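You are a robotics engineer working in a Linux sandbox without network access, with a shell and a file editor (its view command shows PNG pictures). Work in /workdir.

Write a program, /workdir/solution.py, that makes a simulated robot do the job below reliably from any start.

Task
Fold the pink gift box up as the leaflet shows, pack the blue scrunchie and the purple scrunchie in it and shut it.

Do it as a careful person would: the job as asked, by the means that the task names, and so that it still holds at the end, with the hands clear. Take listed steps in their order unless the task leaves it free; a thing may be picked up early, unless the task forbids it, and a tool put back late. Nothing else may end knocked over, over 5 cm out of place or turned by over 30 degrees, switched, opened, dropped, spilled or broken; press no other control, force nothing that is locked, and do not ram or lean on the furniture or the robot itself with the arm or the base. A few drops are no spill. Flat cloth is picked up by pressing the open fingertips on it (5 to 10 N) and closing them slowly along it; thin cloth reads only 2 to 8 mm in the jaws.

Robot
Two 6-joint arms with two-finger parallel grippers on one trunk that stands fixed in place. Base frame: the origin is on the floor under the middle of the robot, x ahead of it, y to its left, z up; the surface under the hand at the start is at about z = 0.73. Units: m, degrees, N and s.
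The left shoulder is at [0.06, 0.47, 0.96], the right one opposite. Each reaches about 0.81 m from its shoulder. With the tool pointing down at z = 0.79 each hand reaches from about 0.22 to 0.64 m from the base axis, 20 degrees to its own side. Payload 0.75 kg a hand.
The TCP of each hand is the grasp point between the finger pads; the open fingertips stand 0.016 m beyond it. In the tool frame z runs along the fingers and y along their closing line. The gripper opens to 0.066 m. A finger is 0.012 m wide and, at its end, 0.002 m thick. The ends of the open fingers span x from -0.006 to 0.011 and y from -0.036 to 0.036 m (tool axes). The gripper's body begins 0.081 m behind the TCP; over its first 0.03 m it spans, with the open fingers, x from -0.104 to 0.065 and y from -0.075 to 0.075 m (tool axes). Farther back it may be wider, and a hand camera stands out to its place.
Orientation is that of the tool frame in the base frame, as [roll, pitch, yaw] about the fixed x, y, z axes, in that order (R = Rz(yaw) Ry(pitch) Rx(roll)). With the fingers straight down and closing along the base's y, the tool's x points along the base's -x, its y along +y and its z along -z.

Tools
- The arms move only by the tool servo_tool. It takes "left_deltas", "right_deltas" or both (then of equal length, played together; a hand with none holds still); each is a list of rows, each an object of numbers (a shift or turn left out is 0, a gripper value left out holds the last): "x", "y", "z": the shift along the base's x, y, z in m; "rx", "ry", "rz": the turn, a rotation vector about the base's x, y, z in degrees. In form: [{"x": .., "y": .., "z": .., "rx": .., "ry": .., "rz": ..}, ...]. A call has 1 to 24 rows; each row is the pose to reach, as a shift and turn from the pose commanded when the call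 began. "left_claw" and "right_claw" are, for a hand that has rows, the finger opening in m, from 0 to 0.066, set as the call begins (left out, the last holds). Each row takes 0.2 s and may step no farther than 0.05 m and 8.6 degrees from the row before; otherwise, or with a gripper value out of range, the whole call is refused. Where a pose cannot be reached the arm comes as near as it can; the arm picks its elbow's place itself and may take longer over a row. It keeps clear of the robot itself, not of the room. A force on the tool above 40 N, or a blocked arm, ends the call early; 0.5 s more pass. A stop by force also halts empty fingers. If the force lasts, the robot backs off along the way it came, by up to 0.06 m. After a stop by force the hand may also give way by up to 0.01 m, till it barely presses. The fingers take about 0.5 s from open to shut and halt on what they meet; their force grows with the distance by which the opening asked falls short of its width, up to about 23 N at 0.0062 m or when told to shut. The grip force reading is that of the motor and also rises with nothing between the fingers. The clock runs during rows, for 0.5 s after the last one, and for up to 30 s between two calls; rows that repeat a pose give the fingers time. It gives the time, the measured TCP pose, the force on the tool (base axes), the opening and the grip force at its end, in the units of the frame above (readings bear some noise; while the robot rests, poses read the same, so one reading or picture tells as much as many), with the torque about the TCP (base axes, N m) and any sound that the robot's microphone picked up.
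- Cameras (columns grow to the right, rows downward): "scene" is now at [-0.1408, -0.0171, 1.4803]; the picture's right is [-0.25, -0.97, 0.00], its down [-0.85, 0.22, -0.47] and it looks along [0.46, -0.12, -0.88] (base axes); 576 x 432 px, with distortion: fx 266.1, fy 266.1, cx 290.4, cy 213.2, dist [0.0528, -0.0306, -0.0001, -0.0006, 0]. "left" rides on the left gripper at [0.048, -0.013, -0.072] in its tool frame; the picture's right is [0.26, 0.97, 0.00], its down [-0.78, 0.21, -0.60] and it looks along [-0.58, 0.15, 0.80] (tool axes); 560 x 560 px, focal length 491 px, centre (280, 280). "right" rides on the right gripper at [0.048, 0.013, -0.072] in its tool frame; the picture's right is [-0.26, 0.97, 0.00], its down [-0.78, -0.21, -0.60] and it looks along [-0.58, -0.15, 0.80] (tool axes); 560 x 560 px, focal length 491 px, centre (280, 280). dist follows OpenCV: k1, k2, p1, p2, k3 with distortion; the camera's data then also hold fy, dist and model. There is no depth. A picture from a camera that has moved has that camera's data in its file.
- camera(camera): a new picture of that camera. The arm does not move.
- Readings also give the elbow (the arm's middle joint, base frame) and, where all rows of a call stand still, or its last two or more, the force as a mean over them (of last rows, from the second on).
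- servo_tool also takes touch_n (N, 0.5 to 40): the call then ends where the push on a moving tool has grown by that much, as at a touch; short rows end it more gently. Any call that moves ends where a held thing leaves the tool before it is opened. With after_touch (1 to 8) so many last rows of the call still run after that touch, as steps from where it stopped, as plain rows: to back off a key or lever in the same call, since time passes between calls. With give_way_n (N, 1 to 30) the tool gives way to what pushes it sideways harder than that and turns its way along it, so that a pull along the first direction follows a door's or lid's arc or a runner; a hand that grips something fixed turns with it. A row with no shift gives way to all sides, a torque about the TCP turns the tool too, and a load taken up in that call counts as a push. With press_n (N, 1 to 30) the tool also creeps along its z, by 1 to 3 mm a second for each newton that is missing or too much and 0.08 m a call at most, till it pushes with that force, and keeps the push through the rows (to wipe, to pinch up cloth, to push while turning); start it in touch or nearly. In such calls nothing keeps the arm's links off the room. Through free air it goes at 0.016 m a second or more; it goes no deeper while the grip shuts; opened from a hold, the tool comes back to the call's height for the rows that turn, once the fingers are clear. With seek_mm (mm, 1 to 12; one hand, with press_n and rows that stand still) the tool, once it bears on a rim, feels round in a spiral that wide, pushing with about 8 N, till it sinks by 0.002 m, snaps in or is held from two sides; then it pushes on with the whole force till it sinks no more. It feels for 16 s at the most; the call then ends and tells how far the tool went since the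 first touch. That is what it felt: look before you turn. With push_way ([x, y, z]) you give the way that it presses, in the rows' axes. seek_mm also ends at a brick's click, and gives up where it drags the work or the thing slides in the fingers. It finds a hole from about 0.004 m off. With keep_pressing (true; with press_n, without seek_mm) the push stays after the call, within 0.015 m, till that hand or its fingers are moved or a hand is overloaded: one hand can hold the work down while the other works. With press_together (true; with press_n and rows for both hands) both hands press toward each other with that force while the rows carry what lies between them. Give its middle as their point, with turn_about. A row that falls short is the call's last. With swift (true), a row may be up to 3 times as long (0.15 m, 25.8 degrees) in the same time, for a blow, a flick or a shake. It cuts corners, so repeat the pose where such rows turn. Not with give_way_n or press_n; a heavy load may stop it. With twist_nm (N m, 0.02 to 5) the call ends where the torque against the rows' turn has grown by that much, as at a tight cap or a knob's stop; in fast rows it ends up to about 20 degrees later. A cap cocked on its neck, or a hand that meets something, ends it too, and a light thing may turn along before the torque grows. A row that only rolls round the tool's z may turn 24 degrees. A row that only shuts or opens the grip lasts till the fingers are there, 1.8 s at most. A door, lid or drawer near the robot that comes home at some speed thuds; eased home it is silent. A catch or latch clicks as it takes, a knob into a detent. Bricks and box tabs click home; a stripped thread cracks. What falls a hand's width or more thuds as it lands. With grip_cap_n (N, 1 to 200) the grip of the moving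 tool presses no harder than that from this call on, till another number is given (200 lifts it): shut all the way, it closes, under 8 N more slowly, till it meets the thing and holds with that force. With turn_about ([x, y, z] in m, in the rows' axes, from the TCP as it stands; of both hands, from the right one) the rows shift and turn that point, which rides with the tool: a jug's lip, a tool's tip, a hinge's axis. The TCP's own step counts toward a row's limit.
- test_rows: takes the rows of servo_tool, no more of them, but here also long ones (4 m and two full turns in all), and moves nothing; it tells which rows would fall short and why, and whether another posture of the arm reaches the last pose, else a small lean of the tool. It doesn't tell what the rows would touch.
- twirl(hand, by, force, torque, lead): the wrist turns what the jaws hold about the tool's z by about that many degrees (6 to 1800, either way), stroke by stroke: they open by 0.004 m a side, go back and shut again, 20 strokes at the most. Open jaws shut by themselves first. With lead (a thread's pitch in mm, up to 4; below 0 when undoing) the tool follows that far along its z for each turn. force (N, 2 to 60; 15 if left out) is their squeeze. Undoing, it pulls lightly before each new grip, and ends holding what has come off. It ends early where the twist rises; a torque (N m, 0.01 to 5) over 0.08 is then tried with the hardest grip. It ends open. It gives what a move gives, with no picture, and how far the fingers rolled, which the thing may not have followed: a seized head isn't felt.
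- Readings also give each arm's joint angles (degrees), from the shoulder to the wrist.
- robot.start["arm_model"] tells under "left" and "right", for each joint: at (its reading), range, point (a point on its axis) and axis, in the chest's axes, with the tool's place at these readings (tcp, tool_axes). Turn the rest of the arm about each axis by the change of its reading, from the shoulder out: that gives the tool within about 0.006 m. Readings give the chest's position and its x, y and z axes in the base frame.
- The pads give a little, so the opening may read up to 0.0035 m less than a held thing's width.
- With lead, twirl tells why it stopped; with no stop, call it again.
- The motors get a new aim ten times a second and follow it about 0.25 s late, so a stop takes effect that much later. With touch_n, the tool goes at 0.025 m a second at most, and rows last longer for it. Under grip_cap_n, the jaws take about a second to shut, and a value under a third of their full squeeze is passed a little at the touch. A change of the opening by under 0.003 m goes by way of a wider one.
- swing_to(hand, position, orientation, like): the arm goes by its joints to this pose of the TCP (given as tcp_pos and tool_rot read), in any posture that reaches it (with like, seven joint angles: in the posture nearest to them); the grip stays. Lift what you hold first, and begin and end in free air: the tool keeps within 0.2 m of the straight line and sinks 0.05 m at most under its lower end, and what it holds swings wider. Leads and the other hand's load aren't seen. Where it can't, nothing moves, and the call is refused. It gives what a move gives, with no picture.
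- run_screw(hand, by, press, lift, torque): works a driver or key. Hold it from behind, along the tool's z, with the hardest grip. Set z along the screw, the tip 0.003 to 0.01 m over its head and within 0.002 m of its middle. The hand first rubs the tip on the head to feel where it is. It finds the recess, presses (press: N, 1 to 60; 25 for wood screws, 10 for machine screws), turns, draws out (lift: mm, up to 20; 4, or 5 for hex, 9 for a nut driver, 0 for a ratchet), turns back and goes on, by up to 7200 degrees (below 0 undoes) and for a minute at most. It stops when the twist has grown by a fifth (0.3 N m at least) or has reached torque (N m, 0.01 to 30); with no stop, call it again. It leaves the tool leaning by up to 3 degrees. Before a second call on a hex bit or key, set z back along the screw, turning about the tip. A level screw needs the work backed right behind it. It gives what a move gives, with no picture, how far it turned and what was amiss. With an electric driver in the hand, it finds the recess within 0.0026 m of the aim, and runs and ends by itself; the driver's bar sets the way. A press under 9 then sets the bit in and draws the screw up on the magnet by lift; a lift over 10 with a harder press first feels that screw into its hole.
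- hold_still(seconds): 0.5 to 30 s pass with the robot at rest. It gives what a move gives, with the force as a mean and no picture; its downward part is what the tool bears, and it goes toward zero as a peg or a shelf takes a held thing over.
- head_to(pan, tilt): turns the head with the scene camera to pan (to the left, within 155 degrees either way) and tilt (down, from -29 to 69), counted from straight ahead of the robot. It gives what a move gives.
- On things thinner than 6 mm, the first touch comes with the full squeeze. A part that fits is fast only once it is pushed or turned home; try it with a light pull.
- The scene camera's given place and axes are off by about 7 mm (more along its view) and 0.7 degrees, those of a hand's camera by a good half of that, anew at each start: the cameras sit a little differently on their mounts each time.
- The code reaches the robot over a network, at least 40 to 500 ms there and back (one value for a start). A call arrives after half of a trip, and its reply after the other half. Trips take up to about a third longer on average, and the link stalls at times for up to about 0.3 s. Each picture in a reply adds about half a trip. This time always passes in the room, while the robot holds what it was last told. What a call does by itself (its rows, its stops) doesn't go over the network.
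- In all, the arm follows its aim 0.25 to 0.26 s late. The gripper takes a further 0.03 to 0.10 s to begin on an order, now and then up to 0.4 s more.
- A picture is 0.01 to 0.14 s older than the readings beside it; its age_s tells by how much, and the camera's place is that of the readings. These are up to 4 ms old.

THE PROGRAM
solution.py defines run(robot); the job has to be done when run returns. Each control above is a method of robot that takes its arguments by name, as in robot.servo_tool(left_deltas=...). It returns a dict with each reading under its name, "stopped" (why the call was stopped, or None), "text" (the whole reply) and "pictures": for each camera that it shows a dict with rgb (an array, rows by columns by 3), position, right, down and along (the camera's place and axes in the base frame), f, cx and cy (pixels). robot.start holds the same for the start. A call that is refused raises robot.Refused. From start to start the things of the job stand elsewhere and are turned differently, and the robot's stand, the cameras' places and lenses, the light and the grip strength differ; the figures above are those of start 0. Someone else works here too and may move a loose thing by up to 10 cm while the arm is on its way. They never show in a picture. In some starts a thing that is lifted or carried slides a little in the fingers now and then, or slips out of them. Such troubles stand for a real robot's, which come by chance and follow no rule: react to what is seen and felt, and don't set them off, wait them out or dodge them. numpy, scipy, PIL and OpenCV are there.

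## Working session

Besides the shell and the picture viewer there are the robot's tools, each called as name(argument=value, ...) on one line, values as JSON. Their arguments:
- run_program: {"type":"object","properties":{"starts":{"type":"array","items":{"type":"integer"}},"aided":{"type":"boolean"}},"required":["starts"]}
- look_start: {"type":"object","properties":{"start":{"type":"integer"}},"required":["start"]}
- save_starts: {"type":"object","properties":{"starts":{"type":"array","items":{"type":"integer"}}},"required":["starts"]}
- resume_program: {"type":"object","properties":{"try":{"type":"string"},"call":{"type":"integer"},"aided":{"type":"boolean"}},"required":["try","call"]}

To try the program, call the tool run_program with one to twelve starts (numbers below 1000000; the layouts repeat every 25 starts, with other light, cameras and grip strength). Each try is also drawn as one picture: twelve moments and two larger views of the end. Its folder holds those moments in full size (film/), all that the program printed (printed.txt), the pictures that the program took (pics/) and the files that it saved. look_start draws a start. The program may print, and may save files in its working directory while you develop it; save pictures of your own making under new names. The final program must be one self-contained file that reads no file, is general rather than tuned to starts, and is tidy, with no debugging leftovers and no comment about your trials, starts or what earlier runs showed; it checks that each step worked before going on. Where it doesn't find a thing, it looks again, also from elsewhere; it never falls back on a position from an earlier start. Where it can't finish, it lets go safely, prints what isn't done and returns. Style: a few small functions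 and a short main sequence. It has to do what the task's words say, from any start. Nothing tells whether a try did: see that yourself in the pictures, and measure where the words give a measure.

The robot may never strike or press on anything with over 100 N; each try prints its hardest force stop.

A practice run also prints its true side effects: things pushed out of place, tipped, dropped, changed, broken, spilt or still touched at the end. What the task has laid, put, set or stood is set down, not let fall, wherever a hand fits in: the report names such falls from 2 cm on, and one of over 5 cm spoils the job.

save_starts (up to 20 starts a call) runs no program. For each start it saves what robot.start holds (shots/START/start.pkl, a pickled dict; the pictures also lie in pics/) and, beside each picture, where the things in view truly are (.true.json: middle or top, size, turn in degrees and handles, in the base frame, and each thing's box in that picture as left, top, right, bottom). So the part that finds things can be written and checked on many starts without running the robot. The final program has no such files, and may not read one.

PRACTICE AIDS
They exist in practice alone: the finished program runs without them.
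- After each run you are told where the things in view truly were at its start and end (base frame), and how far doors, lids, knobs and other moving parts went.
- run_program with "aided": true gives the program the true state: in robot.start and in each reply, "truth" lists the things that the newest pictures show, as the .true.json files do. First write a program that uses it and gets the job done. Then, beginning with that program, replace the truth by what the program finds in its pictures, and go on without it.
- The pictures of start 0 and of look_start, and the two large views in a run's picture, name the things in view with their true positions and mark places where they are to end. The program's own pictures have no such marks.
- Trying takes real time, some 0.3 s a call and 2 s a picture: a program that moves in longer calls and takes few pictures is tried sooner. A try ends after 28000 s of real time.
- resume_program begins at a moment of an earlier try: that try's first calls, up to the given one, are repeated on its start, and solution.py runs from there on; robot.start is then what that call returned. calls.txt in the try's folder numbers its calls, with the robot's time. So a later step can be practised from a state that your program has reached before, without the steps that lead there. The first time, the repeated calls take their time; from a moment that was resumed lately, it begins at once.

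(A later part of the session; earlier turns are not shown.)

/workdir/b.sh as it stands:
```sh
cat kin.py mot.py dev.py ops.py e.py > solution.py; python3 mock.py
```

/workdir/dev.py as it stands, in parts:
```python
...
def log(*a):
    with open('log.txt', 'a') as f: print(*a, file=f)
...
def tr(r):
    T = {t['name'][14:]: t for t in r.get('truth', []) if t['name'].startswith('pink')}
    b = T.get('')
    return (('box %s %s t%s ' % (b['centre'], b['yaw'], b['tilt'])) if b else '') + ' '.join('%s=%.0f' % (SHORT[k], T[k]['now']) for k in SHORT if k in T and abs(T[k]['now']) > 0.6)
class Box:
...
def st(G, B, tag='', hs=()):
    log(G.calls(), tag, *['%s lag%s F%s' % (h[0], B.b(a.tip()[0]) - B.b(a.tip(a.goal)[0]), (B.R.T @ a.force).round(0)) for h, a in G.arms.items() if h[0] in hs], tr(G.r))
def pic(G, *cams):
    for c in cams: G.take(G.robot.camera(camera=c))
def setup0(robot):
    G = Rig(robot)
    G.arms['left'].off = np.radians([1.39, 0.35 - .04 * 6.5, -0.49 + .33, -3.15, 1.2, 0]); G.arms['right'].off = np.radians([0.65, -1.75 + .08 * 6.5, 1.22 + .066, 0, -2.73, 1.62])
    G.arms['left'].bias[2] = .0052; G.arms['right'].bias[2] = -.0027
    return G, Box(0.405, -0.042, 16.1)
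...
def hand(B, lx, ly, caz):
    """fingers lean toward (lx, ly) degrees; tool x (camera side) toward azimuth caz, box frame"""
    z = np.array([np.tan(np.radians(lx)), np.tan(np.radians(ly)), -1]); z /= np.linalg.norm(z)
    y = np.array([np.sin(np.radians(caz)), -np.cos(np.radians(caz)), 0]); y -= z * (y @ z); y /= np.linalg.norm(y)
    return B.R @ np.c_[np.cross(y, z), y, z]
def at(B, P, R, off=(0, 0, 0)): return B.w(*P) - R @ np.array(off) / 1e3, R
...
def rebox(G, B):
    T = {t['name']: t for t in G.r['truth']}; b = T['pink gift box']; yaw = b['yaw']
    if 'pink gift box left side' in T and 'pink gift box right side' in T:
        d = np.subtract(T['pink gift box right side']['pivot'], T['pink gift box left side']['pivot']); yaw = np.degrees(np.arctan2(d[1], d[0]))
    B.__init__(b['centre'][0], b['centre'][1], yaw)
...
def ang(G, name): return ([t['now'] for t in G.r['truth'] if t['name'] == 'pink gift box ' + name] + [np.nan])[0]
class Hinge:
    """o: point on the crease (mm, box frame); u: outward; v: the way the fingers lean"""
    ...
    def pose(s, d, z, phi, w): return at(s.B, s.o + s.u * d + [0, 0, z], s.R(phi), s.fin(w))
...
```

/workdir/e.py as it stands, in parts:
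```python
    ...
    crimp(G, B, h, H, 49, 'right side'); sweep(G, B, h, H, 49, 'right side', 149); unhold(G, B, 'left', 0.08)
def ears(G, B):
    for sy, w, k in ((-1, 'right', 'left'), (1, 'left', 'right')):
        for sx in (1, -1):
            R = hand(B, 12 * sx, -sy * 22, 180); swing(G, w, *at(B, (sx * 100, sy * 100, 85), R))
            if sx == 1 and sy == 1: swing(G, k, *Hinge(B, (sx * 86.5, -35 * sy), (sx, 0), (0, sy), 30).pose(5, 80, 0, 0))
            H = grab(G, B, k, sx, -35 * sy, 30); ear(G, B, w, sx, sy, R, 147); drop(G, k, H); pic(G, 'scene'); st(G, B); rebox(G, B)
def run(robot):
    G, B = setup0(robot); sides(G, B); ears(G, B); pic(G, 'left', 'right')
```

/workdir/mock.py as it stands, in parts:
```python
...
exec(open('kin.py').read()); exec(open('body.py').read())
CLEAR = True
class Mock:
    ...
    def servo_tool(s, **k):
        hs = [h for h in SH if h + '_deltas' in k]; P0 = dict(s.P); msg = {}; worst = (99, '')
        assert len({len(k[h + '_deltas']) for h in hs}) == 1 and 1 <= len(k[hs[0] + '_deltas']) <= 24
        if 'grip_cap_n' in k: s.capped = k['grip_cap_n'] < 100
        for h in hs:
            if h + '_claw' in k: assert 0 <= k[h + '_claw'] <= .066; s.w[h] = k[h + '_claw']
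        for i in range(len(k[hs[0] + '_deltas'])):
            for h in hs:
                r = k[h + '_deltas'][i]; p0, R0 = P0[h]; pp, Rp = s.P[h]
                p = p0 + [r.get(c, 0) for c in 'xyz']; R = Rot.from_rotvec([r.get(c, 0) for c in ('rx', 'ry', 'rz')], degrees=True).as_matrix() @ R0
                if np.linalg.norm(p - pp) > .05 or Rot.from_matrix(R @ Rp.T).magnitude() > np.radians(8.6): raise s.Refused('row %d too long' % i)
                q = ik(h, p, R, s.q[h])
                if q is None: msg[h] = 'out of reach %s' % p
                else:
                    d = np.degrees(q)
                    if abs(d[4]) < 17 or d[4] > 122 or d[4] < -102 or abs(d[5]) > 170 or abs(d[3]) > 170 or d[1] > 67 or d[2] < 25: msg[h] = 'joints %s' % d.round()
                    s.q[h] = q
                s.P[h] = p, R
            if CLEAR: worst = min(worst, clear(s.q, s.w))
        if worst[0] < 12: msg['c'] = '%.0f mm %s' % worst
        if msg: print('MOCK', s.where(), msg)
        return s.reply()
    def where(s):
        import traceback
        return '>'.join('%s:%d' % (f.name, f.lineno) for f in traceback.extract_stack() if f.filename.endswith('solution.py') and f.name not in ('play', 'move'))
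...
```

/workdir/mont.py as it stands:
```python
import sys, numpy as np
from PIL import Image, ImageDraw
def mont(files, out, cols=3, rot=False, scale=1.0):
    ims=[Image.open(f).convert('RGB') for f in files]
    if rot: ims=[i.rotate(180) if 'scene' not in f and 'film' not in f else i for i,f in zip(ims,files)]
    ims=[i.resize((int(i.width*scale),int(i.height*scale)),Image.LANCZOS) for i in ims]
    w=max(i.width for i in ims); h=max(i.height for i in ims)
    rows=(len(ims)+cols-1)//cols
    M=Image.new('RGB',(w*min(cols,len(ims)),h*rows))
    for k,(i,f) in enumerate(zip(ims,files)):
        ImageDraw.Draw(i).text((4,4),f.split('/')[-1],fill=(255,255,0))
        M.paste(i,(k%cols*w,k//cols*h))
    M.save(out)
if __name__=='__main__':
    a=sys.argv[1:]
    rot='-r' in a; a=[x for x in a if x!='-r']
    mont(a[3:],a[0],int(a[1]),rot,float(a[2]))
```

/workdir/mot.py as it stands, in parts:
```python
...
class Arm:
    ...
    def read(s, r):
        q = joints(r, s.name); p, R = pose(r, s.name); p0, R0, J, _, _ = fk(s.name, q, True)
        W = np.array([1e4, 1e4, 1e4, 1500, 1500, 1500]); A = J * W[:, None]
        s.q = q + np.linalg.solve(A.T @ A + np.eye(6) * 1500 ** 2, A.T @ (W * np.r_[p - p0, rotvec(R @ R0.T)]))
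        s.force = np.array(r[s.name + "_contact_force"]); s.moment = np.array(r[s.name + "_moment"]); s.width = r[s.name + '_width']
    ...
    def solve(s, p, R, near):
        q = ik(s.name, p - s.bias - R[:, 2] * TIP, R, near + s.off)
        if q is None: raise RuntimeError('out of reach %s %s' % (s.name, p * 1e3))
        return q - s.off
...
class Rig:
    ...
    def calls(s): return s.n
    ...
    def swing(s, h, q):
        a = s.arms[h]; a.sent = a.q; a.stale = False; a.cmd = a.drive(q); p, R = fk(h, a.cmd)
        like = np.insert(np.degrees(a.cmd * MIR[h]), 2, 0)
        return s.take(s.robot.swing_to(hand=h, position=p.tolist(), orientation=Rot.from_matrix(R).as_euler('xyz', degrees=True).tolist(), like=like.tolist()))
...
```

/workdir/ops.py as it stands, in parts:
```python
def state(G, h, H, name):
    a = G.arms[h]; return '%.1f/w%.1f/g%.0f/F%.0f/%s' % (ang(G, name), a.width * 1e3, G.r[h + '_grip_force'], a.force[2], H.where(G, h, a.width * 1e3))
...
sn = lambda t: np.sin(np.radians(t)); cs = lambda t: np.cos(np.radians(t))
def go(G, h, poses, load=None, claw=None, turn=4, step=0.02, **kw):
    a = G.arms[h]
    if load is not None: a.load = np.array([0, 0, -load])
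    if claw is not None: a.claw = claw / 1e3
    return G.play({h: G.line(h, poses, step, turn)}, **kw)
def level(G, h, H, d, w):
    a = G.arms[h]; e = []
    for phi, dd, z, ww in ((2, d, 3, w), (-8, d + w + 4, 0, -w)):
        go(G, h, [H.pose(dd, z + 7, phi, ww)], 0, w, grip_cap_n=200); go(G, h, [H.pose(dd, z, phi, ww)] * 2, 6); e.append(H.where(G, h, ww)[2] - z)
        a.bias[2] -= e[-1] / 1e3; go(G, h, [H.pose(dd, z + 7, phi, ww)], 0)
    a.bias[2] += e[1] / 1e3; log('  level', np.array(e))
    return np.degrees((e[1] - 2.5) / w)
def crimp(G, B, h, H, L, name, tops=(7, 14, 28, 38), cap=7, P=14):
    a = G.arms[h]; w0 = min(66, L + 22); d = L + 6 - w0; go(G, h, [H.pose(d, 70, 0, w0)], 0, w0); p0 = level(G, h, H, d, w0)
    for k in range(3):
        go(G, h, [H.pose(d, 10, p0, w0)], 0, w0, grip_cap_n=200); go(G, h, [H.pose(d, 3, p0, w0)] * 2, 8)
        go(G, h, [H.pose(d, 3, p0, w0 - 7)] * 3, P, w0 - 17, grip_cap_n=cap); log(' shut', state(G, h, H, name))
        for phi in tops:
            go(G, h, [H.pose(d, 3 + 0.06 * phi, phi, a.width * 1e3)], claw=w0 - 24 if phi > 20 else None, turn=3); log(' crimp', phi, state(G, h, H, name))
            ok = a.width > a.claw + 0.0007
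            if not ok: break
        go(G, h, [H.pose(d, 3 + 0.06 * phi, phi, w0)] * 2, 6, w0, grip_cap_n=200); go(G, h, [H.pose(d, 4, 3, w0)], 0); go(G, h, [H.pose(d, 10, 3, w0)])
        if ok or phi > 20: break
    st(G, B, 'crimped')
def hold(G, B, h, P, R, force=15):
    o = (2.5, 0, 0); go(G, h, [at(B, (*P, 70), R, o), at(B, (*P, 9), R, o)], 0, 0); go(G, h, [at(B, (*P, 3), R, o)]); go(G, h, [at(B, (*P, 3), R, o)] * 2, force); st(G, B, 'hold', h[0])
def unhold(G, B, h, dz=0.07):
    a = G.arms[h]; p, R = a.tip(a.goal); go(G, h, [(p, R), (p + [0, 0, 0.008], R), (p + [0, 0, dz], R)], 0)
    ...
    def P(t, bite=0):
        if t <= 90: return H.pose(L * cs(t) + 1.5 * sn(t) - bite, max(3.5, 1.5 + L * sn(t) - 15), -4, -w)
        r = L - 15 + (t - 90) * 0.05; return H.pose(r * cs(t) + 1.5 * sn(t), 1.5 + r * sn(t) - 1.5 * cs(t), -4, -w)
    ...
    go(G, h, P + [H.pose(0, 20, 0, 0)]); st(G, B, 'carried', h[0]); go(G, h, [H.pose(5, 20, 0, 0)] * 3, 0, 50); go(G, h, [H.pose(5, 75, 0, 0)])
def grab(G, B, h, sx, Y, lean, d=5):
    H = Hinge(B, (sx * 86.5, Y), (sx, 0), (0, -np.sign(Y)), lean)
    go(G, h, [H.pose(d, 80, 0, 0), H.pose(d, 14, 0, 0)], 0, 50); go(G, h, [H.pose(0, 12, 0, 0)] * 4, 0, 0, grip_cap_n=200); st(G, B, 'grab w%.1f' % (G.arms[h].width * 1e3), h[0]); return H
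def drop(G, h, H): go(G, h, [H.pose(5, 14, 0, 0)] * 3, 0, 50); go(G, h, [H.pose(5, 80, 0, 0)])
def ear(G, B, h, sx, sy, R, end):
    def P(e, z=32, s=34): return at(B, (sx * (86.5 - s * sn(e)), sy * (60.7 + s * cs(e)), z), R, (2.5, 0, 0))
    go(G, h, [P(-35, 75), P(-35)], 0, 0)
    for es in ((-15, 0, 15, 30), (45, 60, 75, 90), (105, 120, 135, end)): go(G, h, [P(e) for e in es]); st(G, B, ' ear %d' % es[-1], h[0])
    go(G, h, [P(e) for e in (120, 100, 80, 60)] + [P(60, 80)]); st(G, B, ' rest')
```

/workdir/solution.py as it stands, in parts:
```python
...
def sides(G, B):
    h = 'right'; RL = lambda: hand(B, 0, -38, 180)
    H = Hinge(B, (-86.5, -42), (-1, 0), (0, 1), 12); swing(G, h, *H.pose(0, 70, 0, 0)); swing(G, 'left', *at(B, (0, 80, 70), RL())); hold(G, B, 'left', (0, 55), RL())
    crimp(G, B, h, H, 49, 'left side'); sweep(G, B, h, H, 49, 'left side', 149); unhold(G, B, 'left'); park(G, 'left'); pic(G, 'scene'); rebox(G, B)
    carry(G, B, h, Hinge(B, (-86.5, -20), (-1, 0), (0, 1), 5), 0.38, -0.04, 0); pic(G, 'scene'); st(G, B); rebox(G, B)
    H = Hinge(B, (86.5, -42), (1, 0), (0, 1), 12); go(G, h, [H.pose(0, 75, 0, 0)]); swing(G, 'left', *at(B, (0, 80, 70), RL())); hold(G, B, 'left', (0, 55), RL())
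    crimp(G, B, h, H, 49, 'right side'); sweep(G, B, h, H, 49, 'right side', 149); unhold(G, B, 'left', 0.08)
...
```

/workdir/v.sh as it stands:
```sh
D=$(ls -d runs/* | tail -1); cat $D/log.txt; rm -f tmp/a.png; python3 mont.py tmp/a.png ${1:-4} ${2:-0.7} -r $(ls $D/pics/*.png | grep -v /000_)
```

```bash
cd /workdir; python3 - <<'E'
s=open('ops.py').read()
s=s.replace("def grab(G, B, h, sx, Y, lean, d=5):","def grab(G, B, h, sx, Y, lean, z, d=5):").replace("H.pose(d, 14, 0, 0)], 0, 50); go(G, h, [H.pose(0, 12, 0, 0)] * 4","H.pose(d, z, 0, 0)], 0, 50); go(G, h, [H.pose(0, z, 0, 0)] * 4")
s=s.replace("def drop(G, h, H): go(G, h, [H.pose(5, 14, 0, 0)] * 3","def drop(G, h, H, z): go(G, h, [H.pose(5, z, 0, 0)] * 3")
s=s.replace("(105, 120, 135, end)","np.linspace(90, end, 5)[1:]").replace("(120, 100, 80, 60)","np.linspace(end, 50, 5)[1:]").replace("P(60, 80)","P(50, 80)")
open('ops.py','w').write(s)
s=open('e.py').read()
i=s.index('def ears'); j=s.index('def run')
s=s[:i]+'''def ears(G, B):
    for sy, w, k, Y, z, end in ((-1, 'right', 'left', 45, 15, 147), (1, 'left', 'right', -22, 24, 118)):
        for sx in (1, -1):
            R = hand(B, 10 * (sx > 0), -sy * 32, 180); swing(G, w, *at(B, (sx * 100, sy * 100, 85), R))
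            if sx == 1 and sy == 1: swing(G, k, *Hinge(B, (sx * 86.5, Y), (sx, 0), (0, sy), 37).pose(5, 80, 0, 0))
            H = grab(G, B, k, sx, Y, 37, z); ear(G, B, w, sx, sy, R, end); drop(G, k, H, z); pic(G, 'scene'); st(G, B); rebox(G, B)
'''+s[j:]
open('e.py','w').write(s)
E
sh b.sh | grep -v hold
```

```text
mock ok 122 calls
```

run_program(starts=[0], aided=true)

```text
start 0: the program ran to its end; ended at 158 s after 107 calls; force stops 0; side effects: none; picture: runs/025_start0/film.png
truly, at the start (base frame, m): pink gift box middle [0.405, -0.042, 0.731], turned 16.0 degrees; blue scrunchie middle [0.563, 0.213, 0.739], turned -127.0 degrees; pink gift box inside top [0.404, -0.041, 0.733], turned 16.0 degrees; purple scrunchie middle [0.506, -0.358, 0.739], turned -65.0 degrees; pink gift box lid middle [0.357, 0.123, 0.731], turned to -0.0 degrees (shut 90.0, open 0.0); pink gift box lid flap middle [0.336, 0.199, 0.731], turned to 0.0 degrees (shut 90.0, open 0.0); pink gift box left lid wing middle [0.26, 0.098, 0.731], turned to 0.0 degrees (shut 90.0, open 0.0); pink gift box back wall middle [0.38, 0.043, 0.731], turned to -0.0 degrees (shut 90.0, open 0.0); pink gift box inner wall middle [0.445, -0.181, 0.731], turned to -0.0 degrees (shut 90.0, open 0.0); pink gift box right lid wing middle [0.453, 0.154, 0.731], turned to 0.0 degrees (shut 90.0, open 0.0); pink gift box wall top middle [0.437, -0.154, 0.731], turned to -0.0 degrees (shut 90.0, open 0.0); pink gift box left back ear middle [0.274, 0.012, 0.731], turned to 0.0 degrees (shut 90.0, open 0.0); pink gift box left front ear middle [0.323, -0.159, 0.731], turned to -0.0 degrees (shut 90.0, open 0.0); pink gift box front wall middle [0.429, -0.128, 0.731],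 turned to -0.0 degrees (shut 90.0, open 0.0); pink gift box right back ear middle [0.487, 0.073, 0.731], turned to 0.0 degrees (shut 90.0, open 0.0); pink gift box left side middle [0.298, -0.073, 0.731], turned to -0.0 degrees (shut 90.0, open 0.0)
truly, at the end (base frame, m): pink gift box middle [0.378, -0.042, 0.732], turned -3.0 degrees; pink gift box inside top [0.378, -0.04, 0.733], turned -3.0 degrees; pink gift box left back ear middle [0.31, 0.037, 0.762], turned to 58.6 degrees (shut 90.0, open 0.0); pink gift box left side middle [0.284, -0.036, 0.755], turned to 70.4 degrees (shut 90.0, open 0.0); pink gift box left front ear middle [0.308, -0.1, 0.764], turned to 86.8 degrees (shut 90.0, open 0.0); pink gift box back wall middle [0.383, 0.047, 0.732], turned to -0.0 degrees (shut 90.0, open 0.0); pink gift box left lid wing middle [0.288, 0.139, 0.732], turned to 0.2 degrees (shut 90.0, open 0.0); pink gift box lid middle [0.388, 0.13, 0.732], turned to 0.0 degrees (shut 90.0, open 0.0); pink gift box front wall middle [0.373, -0.13, 0.732], turned to 0.1 degrees (shut 90.0, open 0.0); pink gift box wall top middle [0.372, -0.158, 0.732], turned to -0.1 degrees (shut 90.0, open 0.0); pink gift box inner wall middle [0.37, -0.185, 0.732], turned to -0.0 degrees (shut 90.0, open 0.0); pink gift box lid flap middle [0.392, 0.209, 0.731], turned to -0.0 degrees (shut 90.0, open 0.0); pink gift box right back ear middle [0.494, 0.04, 0.733], turned to 0.8 degrees (shut 90.0, open 0.0); pink gift box right lid wing middle [0.488, 0.128, 0.732], turned to 0.2 degrees (shut 90.0, open 0.0); pink gift box right side middle [0.489, -0.048, 0.732], turned to 1.8 degrees (shut 90.0, open 0.0); pink gift box right front ear middle [0.484, -0.137, 0.732], turned to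 0.2 degrees (shut 90.0, open 0.0)
truly, parts that move: pink gift box lid turns from 90 (shut) to 0 (open) degrees: -0 at the start, -0.1 to 0.1 on the way, 0 at the end; pink gift box lid flap turns from 90 (shut) to 0 (open) degrees: 0 at the start, 0 to 0 on the way, -0 at the end; pink gift box left lid wing turns from 90 (shut) to 0 (open) degrees: 0 at the start, 0 to 0.2 on the way, 0.2 at the end; pink gift box back wall turns from 90 (shut) to 0 (open) degrees: -0 at the start, -0.1 to 0.2 on the way, -0 at the end; pink gift box inner wall turns from 90 (shut) to 0 (open) degrees: -0 at the start, -0.1 to -0 on the way, -0 at the end; pink gift box right lid wing turns from 90 (shut) to 0 (open) degrees: 0 at the start, 0 to 0.2 on the way, 0.2 at the end; pink gift box wall top turns from 90 (shut) to 0 (open) degrees: -0 at the start, -0.1 to -0 on the way, -0.1 at the end; pink gift box left back ear turns from 90 (shut) to 0 (open) degrees: 0 at the start, -3.2 to 118.3 on the way, 58.6 at the end
```

```bash
cd /workdir; sh v.sh 4 0.6
```

```text
5 hold l lag[ 0.4 -0.4 -0.2] F[ 1.  0. 17.] box [0.405, -0.043, 0.731] 16.0 t0 
  level [-0.4  0.2]
 shut 0.1/w56.0/g6/F18/[-9.5 -1.3  2.6]
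 crimp 7 10.5/w55.5/g7/F19/[-9.1 -0.7  3. ]
 crimp 14 18.6/w55.0/g6/F20/[-9.3 -0.2  3.6]
 crimp 28 34.7/w53.7/g6/F19/[-9.6  0.7  4.8]
 crimp 38 46.2/w52.4/g6/F20/[-10.3   1.6   5.9]
22 crimped box [0.405, -0.043, 0.731] 16.0 t0 Ls=18
24  sweep 149 r lag[-3.8  2.8  3.4] F[-16.  -6.   9.] box [0.406, -0.043, 0.731] 16.0 t0 Ls=137 Lfe=-3 Lbe=-3
25  rest box [0.406, -0.043, 0.731] 16.0 t0 Ls=70 Lfe=-1 Lbe=-1
31 carried r lag[ 0.1 -0.2 -0.6] F[-4. -8.  4.] box [0.378, -0.038, 0.732] 0.0 t0 Ls=90 Lfe=-1 Lbe=-1
34  box [0.378, -0.038, 0.731] 0.0 t0 Ls=70 Lfe=-1 Lbe=-1
39 hold l lag[ 0.6  0.1 -0.2] F[-1.  2. 18.] box [0.378, -0.039, 0.731] 0.0 t0 Ls=70 Lbe=-1
  level [0.9 0.4]
 shut 0.5/w65.7/g6/F21/[-13.6  -2.    3.1]
 crimp 7 11.9/w65.1/g6/F7/[-13.6  -2.7   2.8]
 crimp 14 0.1/w52.8/g1/F9/[-12.3  -2.2   2.7]
 crimp 28 0.1/w41.0/g0/F1/[-7.6 -2.3  3.6]
55 crimped box [0.378, -0.039, 0.731] 0.0 t0 Ls=70 Lbe=-1
57  sweep 149 r lag[-0.4  0.2  1.2] F[ 9.  9. -3.] box [0.374, -0.041, 0.731] -2.0 t0 Ls=70 Rs=2 Rbe=1
58  rest box [0.374, -0.041, 0.731] -2.0 t0 Ls=70 Rs=2 Rbe=1
63 grab w0.0 l lag[-0.8  0.3  0.4] F[11. -8. -4.] box [0.374, -0.041, 0.732] -2.0 t0 Ls=70 Rs=2 Rbe=1
65  ear 30 r lag[0.9 0.3 0.7] F[10.  5. -6.] box [0.374, -0.041, 0.732] -2.0 t0 Ls=70 Rs=2 Rbe=1
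66  ear 90 r lag[-1.3 -0.8 -1.3] F[-7. -5.  3.] box [0.374, -0.041, 0.732] -2.0 t0 Ls=70 Rs=2 Rbe=1
67  ear 147 r lag[-0.4 -0.5 -1.5] F[-8. -6.  3.] box [0.374, -0.041, 0.732] -2.0 t0 Ls=70 Rs=2 Rbe=1
68  rest box [0.374, -0.041, 0.732] -2.0 t0 Ls=70 Rs=2 Rbe=1
71  box [0.374, -0.041, 0.732] -2.0 t0 Ls=70 Rs=2 Rbe=1
74 grab w2.0 l lag[-0.9  0.3  0.4] F[-6.  6.  6.] box [0.373, -0.041, 0.732] -2.0 t0 Ls=91 Rs=2 Rbe=1
76  ear 30 r lag[-1.5 -0.1 -0.7] F[-8. -4.  4.] box [0.377, -0.038, 0.732] 0.0 t0 Ls=91 Rs=2 Lfe=28 Rbe=1
77  ear 90 r lag[-1.  -1.6 -1. ] F[-6. -9.  4.] box [0.377, -0.038, 0.732] -1.0 t0 Ls=90 Rs=2 Lfe=89 Rbe=1
78  ear 147 r lag[ 0.9 -1.7 -1.3] F[-3. -7.  5.] box [0.377, -0.039, 0.732] -1.0 t0 Ls=90 Rs=2 Lfe=172 Rbe=1
79  rest box [0.376, -0.04, 0.731] -2.0 t0 Ls=90 Rs=2 Lfe=87 Rbe=1
82  box [0.376, -0.04, 0.731] -2.0 t0 Ls=70 Rs=2 Lfe=87 Rbe=1
86 grab w0.0 r lag[-1.1  1.4  1.4] F[11.  8. -5.] box [0.376, -0.04, 0.731] -2.0 t0 Ls=70 Rs=2 Lfe=87 Rbe=1
88  ear 30 l lag[ 0.2 -1.4  1.1] F[10. -7. -6.] box [0.376, -0.04, 0.731] -2.0 t0 Rs=2 Lfe=87 Rbe=1
89  ear 90 l lag[-0.6  0.4 -1.4] F[-8.  8.  3.] box [0.376, -0.04, 0.731] -2.0 t0 Ls=70 Rs=2 Lfe=87 Rbe=1
90  ear 118 l lag[-0.4 -0.6 -0.3] F[-9.  9.  3.] box [0.376, -0.04, 0.731] -2.0 t0 Ls=70 Rs=2 Lfe=87 Rbe=1
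91  rest box [0.376, -0.04, 0.731] -2.0 t0 Ls=70 Rs=2 Lfe=87 Rbe=1
94  box [0.376, -0.04, 0.731] -2.0 t0 Rs=2 Lfe=87 Rbe=1
97 grab w2.0 r lag[0.9 1.7 1.1] F[-5. -6.  5.] box [0.375, -0.041, 0.732] -3.0 t0 Ls=90 Rs=2 Lfe=87
99  ear 30 l lag[-1.2 -0.4 -0.6] F[-8.  7.  4.] box [0.377, -0.042, 0.731] -3.0 t0 Ls=90 Lfe=87 Lbe=33 Rbe=1
100  ear 90 l lag[ 0.3  1.6 -2.4] F[-8.  9.  4.] box [0.378, -0.042, 0.731] -3.0 t0 Ls=90 Rs=2 Lfe=87 Lbe=83 Rbe=1
101  ear 118 l lag[ 1.9  2.1 -1.9] F[-3.  7.  3.] box [0.378, -0.042, 0.731] -3.0 t0 Ls=90 Rs=2 Lfe=87 Lbe=118 Rbe=1
102  rest box [0.378, -0.042, 0.731] -3.0 t0 Ls=90 Lfe=87 Lbe=59 Rbe=1
105  box [0.378, -0.042, 0.732] -3.0 t0 Ls=70 Rs=2 Lbe=59 Rbe=1
```

```bash
cd /workdir; cp e.py e_main.py; cat > e.py <<'E'
def run(robot):
    G, B = setup0(robot); h = 'right'; a = G.arms[h]; name = 'left side'; RL = hand(B, 0, -30, 180)
    H = Hinge(B, (-86.5, -42), (-1, 0), (0, 1), 12); swing(G, h, *H.pose(0, 70, 0, 0)); swing(G, 'left', *at(B, (0, 80, 70), RL)); hold(G, B, 'left', (0, 55), RL)
    w0 = 66; pl = level(G, h, H, -11, 66) + np.degrees(2.5 / 66)
    for d in (-14, -10):
      for eng in (1.5, 2.2, 2.9):
        for cap in (5, 8, 12, 20):
            r = ang(G, name); p0 = pl + np.degrees((49 * sn(r) - eng) / 66); gap = 17 + d
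            go(G, h, [H.pose(d, 10, p0, w0)], 0, w0, grip_cap_n=200); go(G, h, [H.pose(d, 3, p0, w0)] * 2, 8)
            go(G, h, [H.pose(d, 3, p0, w0 - gap - 1)] * 4, 14, 45, grip_cap_n=cap); s = state(G, h, H, name)
            go(G, h, [H.pose(d, 3.8, 13, a.width * 1e3)], turn=3); log(d, eng, cap, s, state(G, h, H, name))
            go(G, h, [H.pose(d, 4, 13, w0)] * 2, 4, w0, grip_cap_n=200); go(G, h, [H.pose(d, 10, 5, w0)], 0); rebox(G, B)
E
sh b.sh | grep -v hold
```

```text
MOCK run:263>go:207 {'c': '5 mm R block - L rail'}
MOCK run:263>go:207 {'c': '5 mm R block - L rail'}
MOCK run:263>go:207 {'c': '5 mm R block - L rail'}
MOCK run:263>go:207 {'c': '5 mm R block - L rail'}
MOCK run:263>go:207 {'c': '5 mm R block - L rail'}
MOCK run:263>go:207 {'c': '5 mm R block - L rail'}
MOCK run:263>go:207 {'c': '5 mm R block - L rail'}
MOCK run:263>go:207 {'c': '5 mm R block - L rail'}
MOCK run:263>go:207 {'c': '5 mm R block - L rail'}
MOCK run:263>go:207 {'c': '5 mm R block - L rail'}
MOCK run:263>go:207 {'c': '5 mm R block - L rail'}
MOCK run:263>go:207 {'c': '5 mm R block - L rail'}
MOCK run:263>go:207 {'c': '8 mm R block - L rail'}
MOCK run:263>go:207 {'c': '8 mm R block - L rail'}
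MOCK run:263>go:207 {'c': '8 mm R block - L rail'}
MOCK run:263>go:207 {'c': '8 mm R block - L rail'}
MOCK run:263>go:207 {'c': '8 mm R block - L rail'}
MOCK run:263>go:207 {'c': '8 mm R block - L rail'}
MOCK run:263>go:207 {'c': '8 mm R block - L rail'}
MOCK run:263>go:207 {'c': '8 mm R block - L rail'}
MOCK run:263>go:207 {'c': '8 mm R block - L rail'}
MOCK run:263>go:207 {'c': '8 mm R block - L rail'}
MOCK run:263>go:207 {'c': '8 mm R block - L rail'}
MOCK run:263>go:207 {'c': '8 mm R block - L rail'}
mock ok 155 calls
```

run_program(starts=[0], aided=true)

```text
start 0: the program ran to its end; ended at 189 s after 157 calls; force stops 2, the hardest at 42 N; side effects: none; picture: runs/026_start0/film.png
truly, at the start (base frame, m): pink gift box middle [0.405, -0.042, 0.731], turned 16.0 degrees; blue scrunchie middle [0.563, 0.213, 0.739], turned -127.0 degrees; pink gift box inside top [0.404, -0.041, 0.733], turned 16.0 degrees; purple scrunchie middle [0.506, -0.358, 0.739], turned -65.0 degrees; pink gift box lid middle [0.357, 0.123, 0.731], turned to -0.0 degrees (shut 90.0, open 0.0); pink gift box lid flap middle [0.336, 0.199, 0.731], turned to 0.0 degrees (shut 90.0, open 0.0); pink gift box left lid wing middle [0.26, 0.098, 0.731], turned to 0.0 degrees (shut 90.0, open 0.0); pink gift box back wall middle [0.38, 0.043, 0.731], turned to -0.0 degrees (shut 90.0, open 0.0); pink gift box inner wall middle [0.445, -0.181, 0.731], turned to -0.0 degrees (shut 90.0, open 0.0); pink gift box right lid wing middle [0.453, 0.154, 0.731], turned to 0.0 degrees (shut 90.0, open 0.0); pink gift box wall top middle [0.437, -0.154, 0.731], turned to -0.0 degrees (shut 90.0, open 0.0); pink gift box left back ear middle [0.274, 0.012, 0.731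], turned to 0.0 degrees (shut 90.0, open 0.0); pink gift box left front ear middle [0.323, -0.159, 0.731], turned to -0.0 degrees (shut 90.0, open 0.0); pink gift box front wall middle [0.429, -0.128, 0.731], turned to -0.0 degrees (shut 90.0, open 0.0); pink gift box right back ear middle [0.487, 0.073, 0.731], turned to 0.0 degrees (shut 90.0, open 0.0); pink gift box left side middle [0.298, -0.073, 0.731], turned to -0.0 degrees (shut 90.0, open 0.0)
truly, at the end (base frame, m): pink gift box middle [0.445, -0.019, 0.732], turned 15.0 degrees; blue scrunchie middle [0.563, 0.213, 0.739], turned -127.0 degrees; purple scrunchie middle [0.506, -0.358, 0.739], turned -65.0 degrees; pink gift box left side middle [0.338, -0.048, 0.734], turned to 5.7 degrees (shut 90.0, open 0.0); pink gift box back wall middle [0.422, 0.067, 0.732], turned to -0.0 degrees (shut 90.0, open 0.0); pink gift box left front ear middle [0.362, -0.135, 0.734], turned to 0.6 degrees (shut 90.0, open 0.0); pink gift box left back ear middle [0.315, 0.037, 0.734], turned to 0.0 degrees (shut 90.0, open 0.0); pink gift box lid middle [0.399, 0.148, 0.731], turned to 0.0 degrees (shut 90.0, open 0.0); pink gift box front wall middle [0.469, -0.104, 0.732], turned to 0.1 degrees (shut 90.0, open 0.0); pink gift box left lid wing middle [0.302, 0.124, 0.732], turned to 0.3 degrees (shut 90.0, open 0.0); pink gift box right back ear middle [0.529, 0.096, 0.732], turned to 0.4 degrees (shut 90.0, open 0.0); pink gift box inner wall middle [0.483, -0.158, 0.732], turned to -0.0 degrees (shut 90.0, open 0.0); pink gift box right side middle [0.552, 0.011, 0.732], turned to 0.1 degrees (shut 90.0, open 0.0); pink gift box right lid wing middle [0.495, 0.177, 0.732], turned to 0.0 degrees (shut 90.0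, open 0.0); pink gift box lid flap middle [0.379, 0.224, 0.731], turned to 0.0 degrees (shut 90.0, open 0.0); pink gift box right front ear middle [0.576, -0.076, 0.732], turned to 0.1 degrees (shut 90.0, open 0.0)
truly, parts that move: pink gift box lid turns from 90 (shut) to 0 (open) degrees: -0 at the start, -0.3 to 0.1 on the way, 0 at the end; pink gift box lid flap turns from 90 (shut) to 0 (open) degrees: 0 at the start, 0 to 0 on the way, 0 at the end; pink gift box left lid wing turns from 90 (shut) to 0 (open) degrees: 0 at the start, 0 to 0.3 on the way, 0.3 at the end; pink gift box back wall turns from 90 (shut) to 0 (open) degrees: -0 at the start, -0 to 0.3 on the way, -0 at the end; pink gift box inner wall turns from 90 (shut) to 0 (open) degrees: -0 at the start, -0 to -0 on the way, -0 at the end; pink gift box right lid wing turns from 90 (shut) to 0 (open) degrees: 0 at the start, 0 to 0 on the way, 0 at the end; pink gift box wall top turns from 90 (shut) to 0 (open) degrees: -0 at the start, -0 to -0 on the way, -0 at the end; pink gift box left back ear turns from 90 (shut) to 0 (open) degrees: 0 at the start, 0 to 0.1 on the way, 0 at the end
```

```bash
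cd /workdir; cat $(ls -d runs/* | tail -1)/log.txt
```

```text
5 hold l lag[-0.7 -0.4 -0.5] F[ 1.  0. 16.] box [0.405, -0.042, 0.731] 16.0 t0 
  level [-0.6  0.2]
-14 1.5 5 0.1/w59.4/g5/F17/[-12.6  -1.8   2.7] 1.1/w46.9/g0/F12/[-12.   -1.2   3.7]
-14 1.5 8 1.4/w58.4/g6/F19/[-12.3  -0.3   3. ] 17.8/w57.5/g7/F18/[-11.9   0.5   3.6]
-14 1.5 12 2.0/w56.5/g10/F20/[-10.3  -2.    2.9] 17.9/w55.7/g11/F21/[-10.3  -0.9   3.7]
-14 1.5 20 3.3/w55.2/g16/F21/[-8.4 -0.6  2.9] 3.1/w43.8/g0/F17/[-5.1  1.   3.8]
-14 2.2 5 3.2/w57.6/g6/F21/[-11.6  -1.4   2.9] 18.1/w56.8/g3/F19/[-11.6  -0.6   3.7]
-14 2.2 8 3.1/w57.2/g6/F17/[-11.3  -1.    2.9] 18.2/w56.3/g6/F20/[-11.3   0.1   3.7]
-14 2.2 12 3.6/w58.4/g12/F20/[-11.5  -1.8   3. ] 18.6/w57.5/g10/F19/[-11.3  -0.9   3.9]
-14 2.2 20 4.5/w52.0/g15/F21/[-5.5 -1.   2.7] 17.9/w51.4/g14/F24/[-5.5 -0.1  3.5]
-14 2.9 5 4.7/w59.7/g6/F20/[-12.8   0.2   3. ] 19.1/w58.9/g4/F19/[-12.5   0.7   3.7]
-14 2.9 8 4.6/w59.0/g6/F17/[-12.1  -0.6   3. ] 19.0/w58.0/g7/F18/[-12.    0.2   3.4]
-14 2.9 12 5.1/w57.2/g11/F19/[-10.5  -1.6   3. ] 19.5/w56.4/g11/F19/[-10.4  -0.7   3.5]
-14 2.9 20 5.6/w54.3/g18/F20/[-7.9 -0.8  2.8] 18.8/w52.8/g14/F23/[-7.2  0.2  3.6]
STOP stopped in row 1 (right hand): the force on the tool passed its limit at 42 N (the readings are from after the stop); the commanded pose is now the measured one []
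-10 1.5 5 5.4/w55.6/g6/F19/[-8.8 -0.4  3.1] 16.5/w55.1/g5/F19/[-9.   0.1  3.7]
-10 1.5 8 5.9/w55.3/g7/F18/[-8.2 -0.7  3.1] 17.4/w54.7/g6/F20/[-8.4  0.1  3.7]
STOP stopped in row 2 (right hand): the force on the tool passed its limit at 40 N (the readings are from after the stop); the commanded pose is now the measured one []
-10 1.5 12 6.2/w55.3/g10/F22/[-7.3 -0.4  3.2] 17.8/w54.7/g10/F19/[-7.5  0.4  3.7]
-10 1.5 20 6.4/w50.5/g11/F22/[-3.9 -0.   3.2] 16.8/w50.1/g11/F21/[-5.4  1.5  3.8]
-10 2.2 5 5.9/w55.3/g6/F20/[-8.3 -0.8  3.4] 18.0/w54.7/g4/F20/[-8.3 -0.2  3.7]
-10 2.2 8 5.8/w54.3/g7/F18/[-8.  -1.3  3.3] 18.0/w53.7/g6/F20/[-8.1 -0.3  3.8]
-10 2.2 12 5.9/w53.8/g11/F20/[-6.2 -1.3  3.2] 18.2/w53.2/g11/F20/[-6.7 -0.1  3.7]
-10 2.2 20 6.2/w52.9/g15/F20/[-5.3 -0.1  3.3] 17.7/w52.3/g14/F20/[-5.9  1.   3.8]
-10 2.9 5 5.6/w54.3/g4/F18/[-7.5 -0.2  3.4] 18.4/w53.7/g4/F20/[-7.6  0.6  3.9]
-10 2.9 8 5.6/w54.9/g6/F19/[-8.6 -1.4  3.3] 18.7/w54.2/g7/F20/[-8.6 -0.6  3.9]
-10 2.9 12 5.8/w54.9/g11/F20/[-8.2 -0.9  3.3] 19.0/w54.1/g10/F21/[-8.4 -0.1  4.1]
-10 2.9 20 6.0/w49.6/g12/F20/[-3.9  0.   3.3] 17.7/w49.2/g10/F20/[-6.3  2.   4.1]
```

```bash
cd /workdir; python3 - <<'E'
s=open('ops.py').read()
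i=s.index('def crimp'); j=s.index('def hold')
s=s[:i]+'''def crimp(G, B, h, H, L, name, tops=(14, 26, 38), cap=9, P=15, gap=5):
    a = G.arms[h]; w0 = min(66, L + 22); d = L + gap - w0; go(G, h, [H.pose(d, 70, 0, w0)], 0, w0); pl = level(G, h, H, d, w0)
    for dz in (-0.4, -1.2, 0.4):
        p0 = pl + np.degrees(dz / w0)
        go(G, h, [H.pose(d, 10, p0, w0)], 0, w0, grip_cap_n=200); go(G, h, [H.pose(d, 3, p0, w0)] * 2, 6)
        go(G, h, [H.pose(d, 3, p0, w0 - gap - 1)] * 3, 9, w0 - 20, grip_cap_n=cap); log(' shut', state(G, h, H, name))
        go(G, h, [H.pose(d, 3, p0 + t, w0 - gap - 2) for t in np.arange(0.4, 3.3, 0.4)], P); log(' ease', state(G, h, H, name))
        for phi in tops:
            go(G, h, [H.pose(d, 3 + 0.06 * phi, phi, a.width * 1e3)], claw=w0 - 26 if phi > 20 else None, turn=3); log(' crimp', phi, state(G, h, H, name))
            ok = a.width > a.claw + 0.002
            if not ok: break
        go(G, h, [H.pose(d, 3 + 0.06 * phi, phi, w0 - 6), H.pose(d, 11, phi, w0), H.pose(d, 12, 3, w0)], 0, w0, grip_cap_n=200)
        if ok or phi > 20: break
    st(G, B, 'crimped')
'''+s[j:]
s=s.replace("return np.degrees((e[1] - 2.5) / w)","return np.degrees((e[1] - 3) / w)")
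s+='''def chain(b1, b2, r):
    e = lambda t: np.array([cs(t), sn(t)]); return 48.8 * e(b1) + 7 * e(b1 + b2 / 2) + r * e(b1 + b2) + [0, 1.5]
def roll(G, B, h, X, lean):
    H = Hinge(B, (X, -64.1), (0, -1), (1, 0), lean); a = G.arms[h]; w = 60
    def P(b): u, z = chain(b, 2 * b, 46.8 - min(15, 0.8 * b)); return H.pose(u + 1.5 * sn(3 * b), max(3.5, z - 1.5 * cs(3 * b) - 4 * (b < 20)), -30, -w)
    go(G, h, [H.pose(112, 20, -30, -w), H.pose(110, 3.5, -30, -w)], 0, w)
    for bs in ((3, 6, 9, 12), (16, 20, 25, 30), (35, 40, 45, 50)): go(G, h, [P(b) for b in bs], step=0.01); st(G, B, ' curl %d' % bs[-1], h[0])
    go(G, h, [P(b) for b in (45, 40, 35, 30, 25, 20)] + [H.pose(100, 45, -30, -w)]); st(G, B, ' rest'); pic(G, h)
    w = 36; go(G, h, [H.pose(100, 52, -42, w)], 0, w)
    for pts in (((70, 52), (45, 58), (25, 62)), ((10, 64), (-5, 64)), ((-15, 64), (-24, 60))): go(G, h, [H.pose(u, z, -42, w) for u, z in pts], step=0.01); st(G, B, ' over %d' % pts[-1][0], h[0])
    pic(G, h)
    for z, phi, w in ((30, -28, 36), (25, -14, 32), (22, -5, 24), (20, 0, 16), (18, 0, 10), (18, 0, 5)):
        go(G, h, [H.pose(2, z, phi, -w)] * 2, 0, w); st(G, B, ' down %d w%.1f g%.0f %s' % (w, a.width * 1e3, G.r[h + '_grip_force'], 'click' in G.r['text']), h[0])
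    pic(G, h); go(G, h, [H.pose(2, 18, 0, -w)] * 2, 0, 40); st(G, B, ' let go'); go(G, h, [H.pose(2, 90, 0, -w)]); pic(G, h, 'scene'); st(G, B)
'''
open('ops.py','w').write(s)
s=open('e_main.py').read()
i=s.index('def run')
s=s[:i]+'''def front(G, B):
    h = 'right'; RL = hand(B, 0, -42, 180); H = Hinge(B, (0, -112.9), (0, -1), (1, 0), 4)
    swing(G, h, *H.pose(0, 90, 0, 0)); swing(G, 'left', *at(B, (0, 100, 80), RL)); hold(G, B, 'left', (0, 90), RL)
    crimp(G, B, h, H, 53.8, 'inner wall', gap=4); unhold(G, B, 'left', 0.02); hold(G, B, 'left', (0, 45), RL); roll(G, B, h, 0, -8); unhold(G, B, 'left')
def run(robot):
    G, B = setup0(robot); sides(G, B); ears(G, B); log('MARK', G.calls()); front(G, B)
'''
s=s.replace("(-1, 'right', 'left', 45, 15, 147), (1, 'left', 'right', -22, 24, 118)","(-1, 'right', 'left', 45, 15, 143), (1, 'left', 'right', -22, 24, 128)")
open('e.py','w').write(s)
s=open('ops.py').read()
s=s.replace("    for es in ((-15, 0, 15, 30), (45, 60, 75, 90), np.linspace(90, end, 5)[1:]): go(G, h, [P(e) for e in es]); st(G, B, ' ear %d' % es[-1], h[0])","    go(G, h, [P(e) for e in np.linspace(-15, end, 12)]); st(G, B, ' ear')").replace("[P(50, 80)]); st(G, B, ' rest')","[P(50, 80)])")
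open('ops.py','w').write(s)
s=open('dev.py').read()
s=s.replace("abs(T[k]['now']) > 0.6","abs(T[k]['now']) > 1.6")
open('dev.py','w').write(s)
E
sh b.sh | grep -v 'sides.*hold' | cut -c1-150
```

```text
MOCK run:287>front:284>hold:230>go:207 {'c': '0 mm left rail table'}
MOCK run:287>front:285>crimp:216>go:207 {'right': 'joints [  42.   25.   99.  176.  -48. -136.]'}
MOCK run:287>front:285>crimp:216>level:211>go:207 {'right': 'joints [  43.   35.   98.  174.  -41. -133.]'}
MOCK run:287>front:285>crimp:216>level:211>go:207 {'right': 'joints [  43.   37.   99.  174.  -40. -133.]'}
MOCK run:287>front:285>crimp:216>level:212>go:207 {'right': 'joints [  43.   33.   98.  174.  -41. -133.]'}
MOCK run:287>front:285>crimp:216>level:211>go:207 {'right': 'joints [  39.   30.  106. -173.  -30. -147.]'}
MOCK run:287>front:285>crimp:216>level:211>go:207 {'right': 'joints [  39.   34.  107. -173.  -30. -147.]'}
MOCK run:287>front:285>crimp:216>level:212>go:207 {'right': 'joints [  39.   30.  106. -173.  -31. -147.]'}
MOCK run:287>front:285>crimp:219>go:207 {'right': 'joints [  41.   34.  102. -179.  -34. -140.]'}
MOCK run:287>front:285>crimp:219>go:207 {'right': 'joints [  41.   36.  103. -179.  -33. -140.]'}
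MOCK run:287>front:285>crimp:220>go:207 {'right': 'joints [  41.   36.  102. -180.  -34. -140.]'}
MOCK run:287>front:285>crimp:221>go:207 {'right': 'joints [  43.   38.  100.  177.  -38. -136.]'}
MOCK run:287>front:285>crimp:223>go:207 {'right': 'joints [  45.   40.   95.  171.  -45. -130.]'}
MOCK run:287>front:285>crimp:226>go:207 {'right': 'joints [  43.   33.   98.  173.  -43. -133.]'}
MOCK run:287>front:285>crimp:219>go:207 {'right': 'joints [  41.   32.  104. -179.  -33. -141.]'}
MOCK run:287>front:285>crimp:219>go:207 {'right': 'joints [  41.   36.  104. -178.  -33. -142.]'}
MOCK run:287>front:285>crimp:220>go:207 {'right': 'joints [  41.   36.  103. -179.  -33. -141.]'}
MOCK run:287>front:285>crimp:221>go:207 {'right': 'joints [  42.   38.  101.  177.  -37. -137.]'}
MOCK run:287>front:285>crimp:223>go:207 {'right': 'joints [  45.   40.   94.  170.  -46. -129.]'}
MOCK run:287>front:285>crimp:226>go:207 {'right': 'joints [  43.   33.   98.  173.  -43. -133.]'}
MOCK run:287>front:285>crimp:219>go:207 {'right': 'joints [  41.   32.  103.  180.  -35. -140.]'}
MOCK run:287>front:285>crimp:219>go:207 {'right': 'joints [  41.   36.  103.  180.  -34. -140.]'}
MOCK run:287>front:285>crimp:220>go:207 {'right': 'joints [  42.   36.  102.  180.  -35. -139.]'}
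MOCK run:287>front:285>crimp:221>go:207 {'right': 'joints [  43.   38.  100.  176.  -38. -135.]'}
MOCK run:287>front:285>crimp:223>go:207 {'right': 'joints [  45.   40.   95.  171.  -45. -130.]'}
MOCK run:287>front:285>crimp:226>go:207 {'right': 'joints [  43.   33.   98.  173.  -43. -133.]'}
MOCK run:287>front:285>hold:230>go:207 {'c': '-2 mm left rail table'}
MOCK run:287>front:285>roll:260>go:207 {'right': 'joints [  27.   30.  110. -137.  -38.  172.]'}
MOCK run:287>front:285>roll:261>go:207 {'right': 'joints [  29.   29.  107. -133.  -41.  171.]'}
MOCK run:287>front:285>roll:261>go:207 {'right': 'joints [  34.   28.  101. -137.  -44. -179.]'}
MOCK run:287>front:285>roll:261>go:207 {'right': 'joints [  38.   33.   94. -139.  -44. -172.]'}
MOCK run:287>front:285>roll:262>go:207 {'right': 'joints [  27.   26.  109. -134.  -43.  171.]'}
MOCK run:287>front:285>roll:267>go:207 {'right': 'joints [  38.   37.   95. -138.  -41. -175.]'}
MOCK run:287>front:285>roll:267>go:207 {'right': 'joints [  46.   46.   75. -173.  -61. -138.]'}
MOCK run:287>front:285>roll:267>go:207 {'right': 'joints [  46.   44.   77. -173.  -60. -138.]'}
MOCK run:287>front:285>roll:267>go:207 {'right': 'joints [  46.   43.   77. -173.  -60. -139.]'}
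MOCK run:287>front:285>roll:268>go:207 {'right': 'joints [  46.   43.   77. -173.  -60. -139.]'}
MOCK run:287>front:285>roll:268>go:207 {'right': 'joints [  46.   36.   74. -174.  -69. -137.]'}
mock ok 160 calls
```

```bash
cd /workdir; sed -i 's/q = ik(s.name, p - s.bias - R\[:, 2\] \* TIP, R, near + s.off)/q = ik(s.name, p - s.bias - R[:, 2] * TIP, R)/' mot.py; sed -i 's/RL = hand(B, 0, -42, 180)/RL = hand(B, 0, -38, 180)/' e.py
python3 - <<'E'
s=open('mock.py').read()
s=s.replace("if msg: print('MOCK', s.where(), msg)","key = (s.where().split('>go')[0], tuple(msg))\n        if msg and key not in SEEN: SEEN.add(key); print('MOCK', key[0], msg)").replace("CLEAR = True","CLEAR = True; SEEN = set()")
open('mock.py','w').write(s)
E
sh b.sh | grep -v 'sides.*hold' | cut -c1-150
```

```text
MOCK run:287>front:284>hold:230 {'c': '9 mm left rail table'}
MOCK run:287>front:285>hold:230 {'c': '7 mm left rail table'}
mock ok 160 calls
```

run_program(starts=[0], aided=true)

```text
start 0: the program ran to its end; ended at 219 s after 141 calls; force stops 0; side effects: none; picture: runs/027_start0/film.png
truly, at the start (base frame, m): pink gift box middle [0.405, -0.042, 0.731], turned 16.0 degrees; blue scrunchie middle [0.563, 0.213, 0.739], turned -127.0 degrees; pink gift box inside top [0.404, -0.041, 0.733], turned 16.0 degrees; purple scrunchie middle [0.506, -0.358, 0.739], turned -65.0 degrees; pink gift box lid middle [0.357, 0.123, 0.731], turned to -0.0 degrees (shut 90.0, open 0.0); pink gift box lid flap middle [0.336, 0.199, 0.731], turned to 0.0 degrees (shut 90.0, open 0.0); pink gift box left lid wing middle [0.26, 0.098, 0.731], turned to 0.0 degrees (shut 90.0, open 0.0); pink gift box back wall middle [0.38, 0.043, 0.731], turned to -0.0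 degrees (shut 90.0, open 0.0); pink gift box inner wall middle [0.445, -0.181, 0.731], turned to -0.0 degrees (shut 90.0, open 0.0); pink gift box right lid wing middle [0.453, 0.154, 0.731], turned to 0.0 degrees (shut 90.0, open 0.0); pink gift box wall top middle [0.437, -0.154, 0.731], turned to -0.0 degrees (shut 90.0, open 0.0); pink gift box left back ear middle [0.274, 0.012, 0.731], turned to 0.0 degrees (shut 90.0, open 0.0); pink gift box left front ear middle [0.323, -0.159, 0.731], turned to -0.0 degrees (shut 90.0, open 0.0); pink gift box front wall middle [0.429, -0.128, 0.731], turned to -0.0 degrees (shut 90.0, open 0.0); pink gift box right back ear middle [0.487, 0.073, 0.731], turned to 0.0 degrees (shut 90.0, open 0.0); pink gift box left side middle [0.298, -0.073, 0.731], turned to -0.0 degrees (shut 90.0, open 0.0)
truly, at the end (base frame, m): pink gift box middle [0.374, -0.045, 0.731], turned -1.0 degrees; blue scrunchie middle [0.563, 0.213, 0.739], turned -127.0 degrees; pink gift box inside top [0.374, -0.043, 0.733], turned -1.0 degrees; purple scrunchie middle [0.506, -0.358, 0.739], turned -65.0 degrees; pink gift box inner wall middle [0.373, -0.106, 0.795], turned to 13.6 degrees (shut 90.0, open 0.0); pink gift box wall top middle [0.373, -0.128, 0.778], turned to 66.3 degrees (shut 90.0, open 0.0); pink gift box front wall middle [0.373, -0.12, 0.754], turned to 64.7 degrees (shut 90.0, open 0.0); pink gift box back wall middle [0.375, 0.044, 0.732], turned to 0.0 degrees (shut 90.0, open 0.0); pink gift box right back ear middle [0.46, 0.025, 0.767], turned to 66.4 degrees (shut 90.0, open 0.0); pink gift box left back ear middle [0.295, 0.027, 0.766], turned to 68.0 degrees (shut 90.0, open 0.0); pink gift box left front ear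 middle [0.296, -0.101, 0.768], turned to 97.4 degrees (shut 90.0, open 0.0); pink gift box right front ear middle [0.455, -0.102, 0.769], turned to 99.4 degrees (shut 90.0, open 0.0); pink gift box right side middle [0.477, -0.047, 0.749], turned to 46.8 degrees (shut 90.0, open 0.0); pink gift box left side middle [0.273, -0.043, 0.752], turned to 54.2 degrees (shut 90.0, open 0.0); pink gift box lid middle [0.377, 0.127, 0.732], turned to -0.0 degrees (shut 90.0, open 0.0); pink gift box right lid wing middle [0.477, 0.128, 0.732], turned to 0.2 degrees (shut 90.0, open 0.0)
truly, parts that move: pink gift box lid turns from 90 (shut) to 0 (open) degrees: -0 at the start, -0.2 to 0.1 on the way, -0 at the end; pink gift box lid flap turns from 90 (shut) to 0 (open) degrees: 0 at the start, 0 to 0 on the way, 0 at the end; pink gift box left lid wing turns from 90 (shut) to 0 (open) degrees: 0 at the start, 0 to 0.1 on the way, 0.1 at the end; pink gift box back wall turns from 90 (shut) to 0 (open) degrees: -0 at the start, -0.2 to 0.2 on the way, 0 at the end; pink gift box inner wall turns from 90 (shut) to 0 (open) degrees: -0 at the start, -0 to 33.8 on the way, 13.6 at the end; pink gift box right lid wing turns from 90 (shut) to 0 (open) degrees: 0 at the start, 0 to 0.2 on the way, 0.2 at the end; pink gift box wall top turns from 90 (shut) to 0 (open) degrees: -0 at the start, -0 to 131.9 on the way, 66.3 at the end; pink gift box left back ear turns from 90 (shut) to 0 (open) degrees: 0 at the start, -3.6 to 136.6 on the way, 68 at the end
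```

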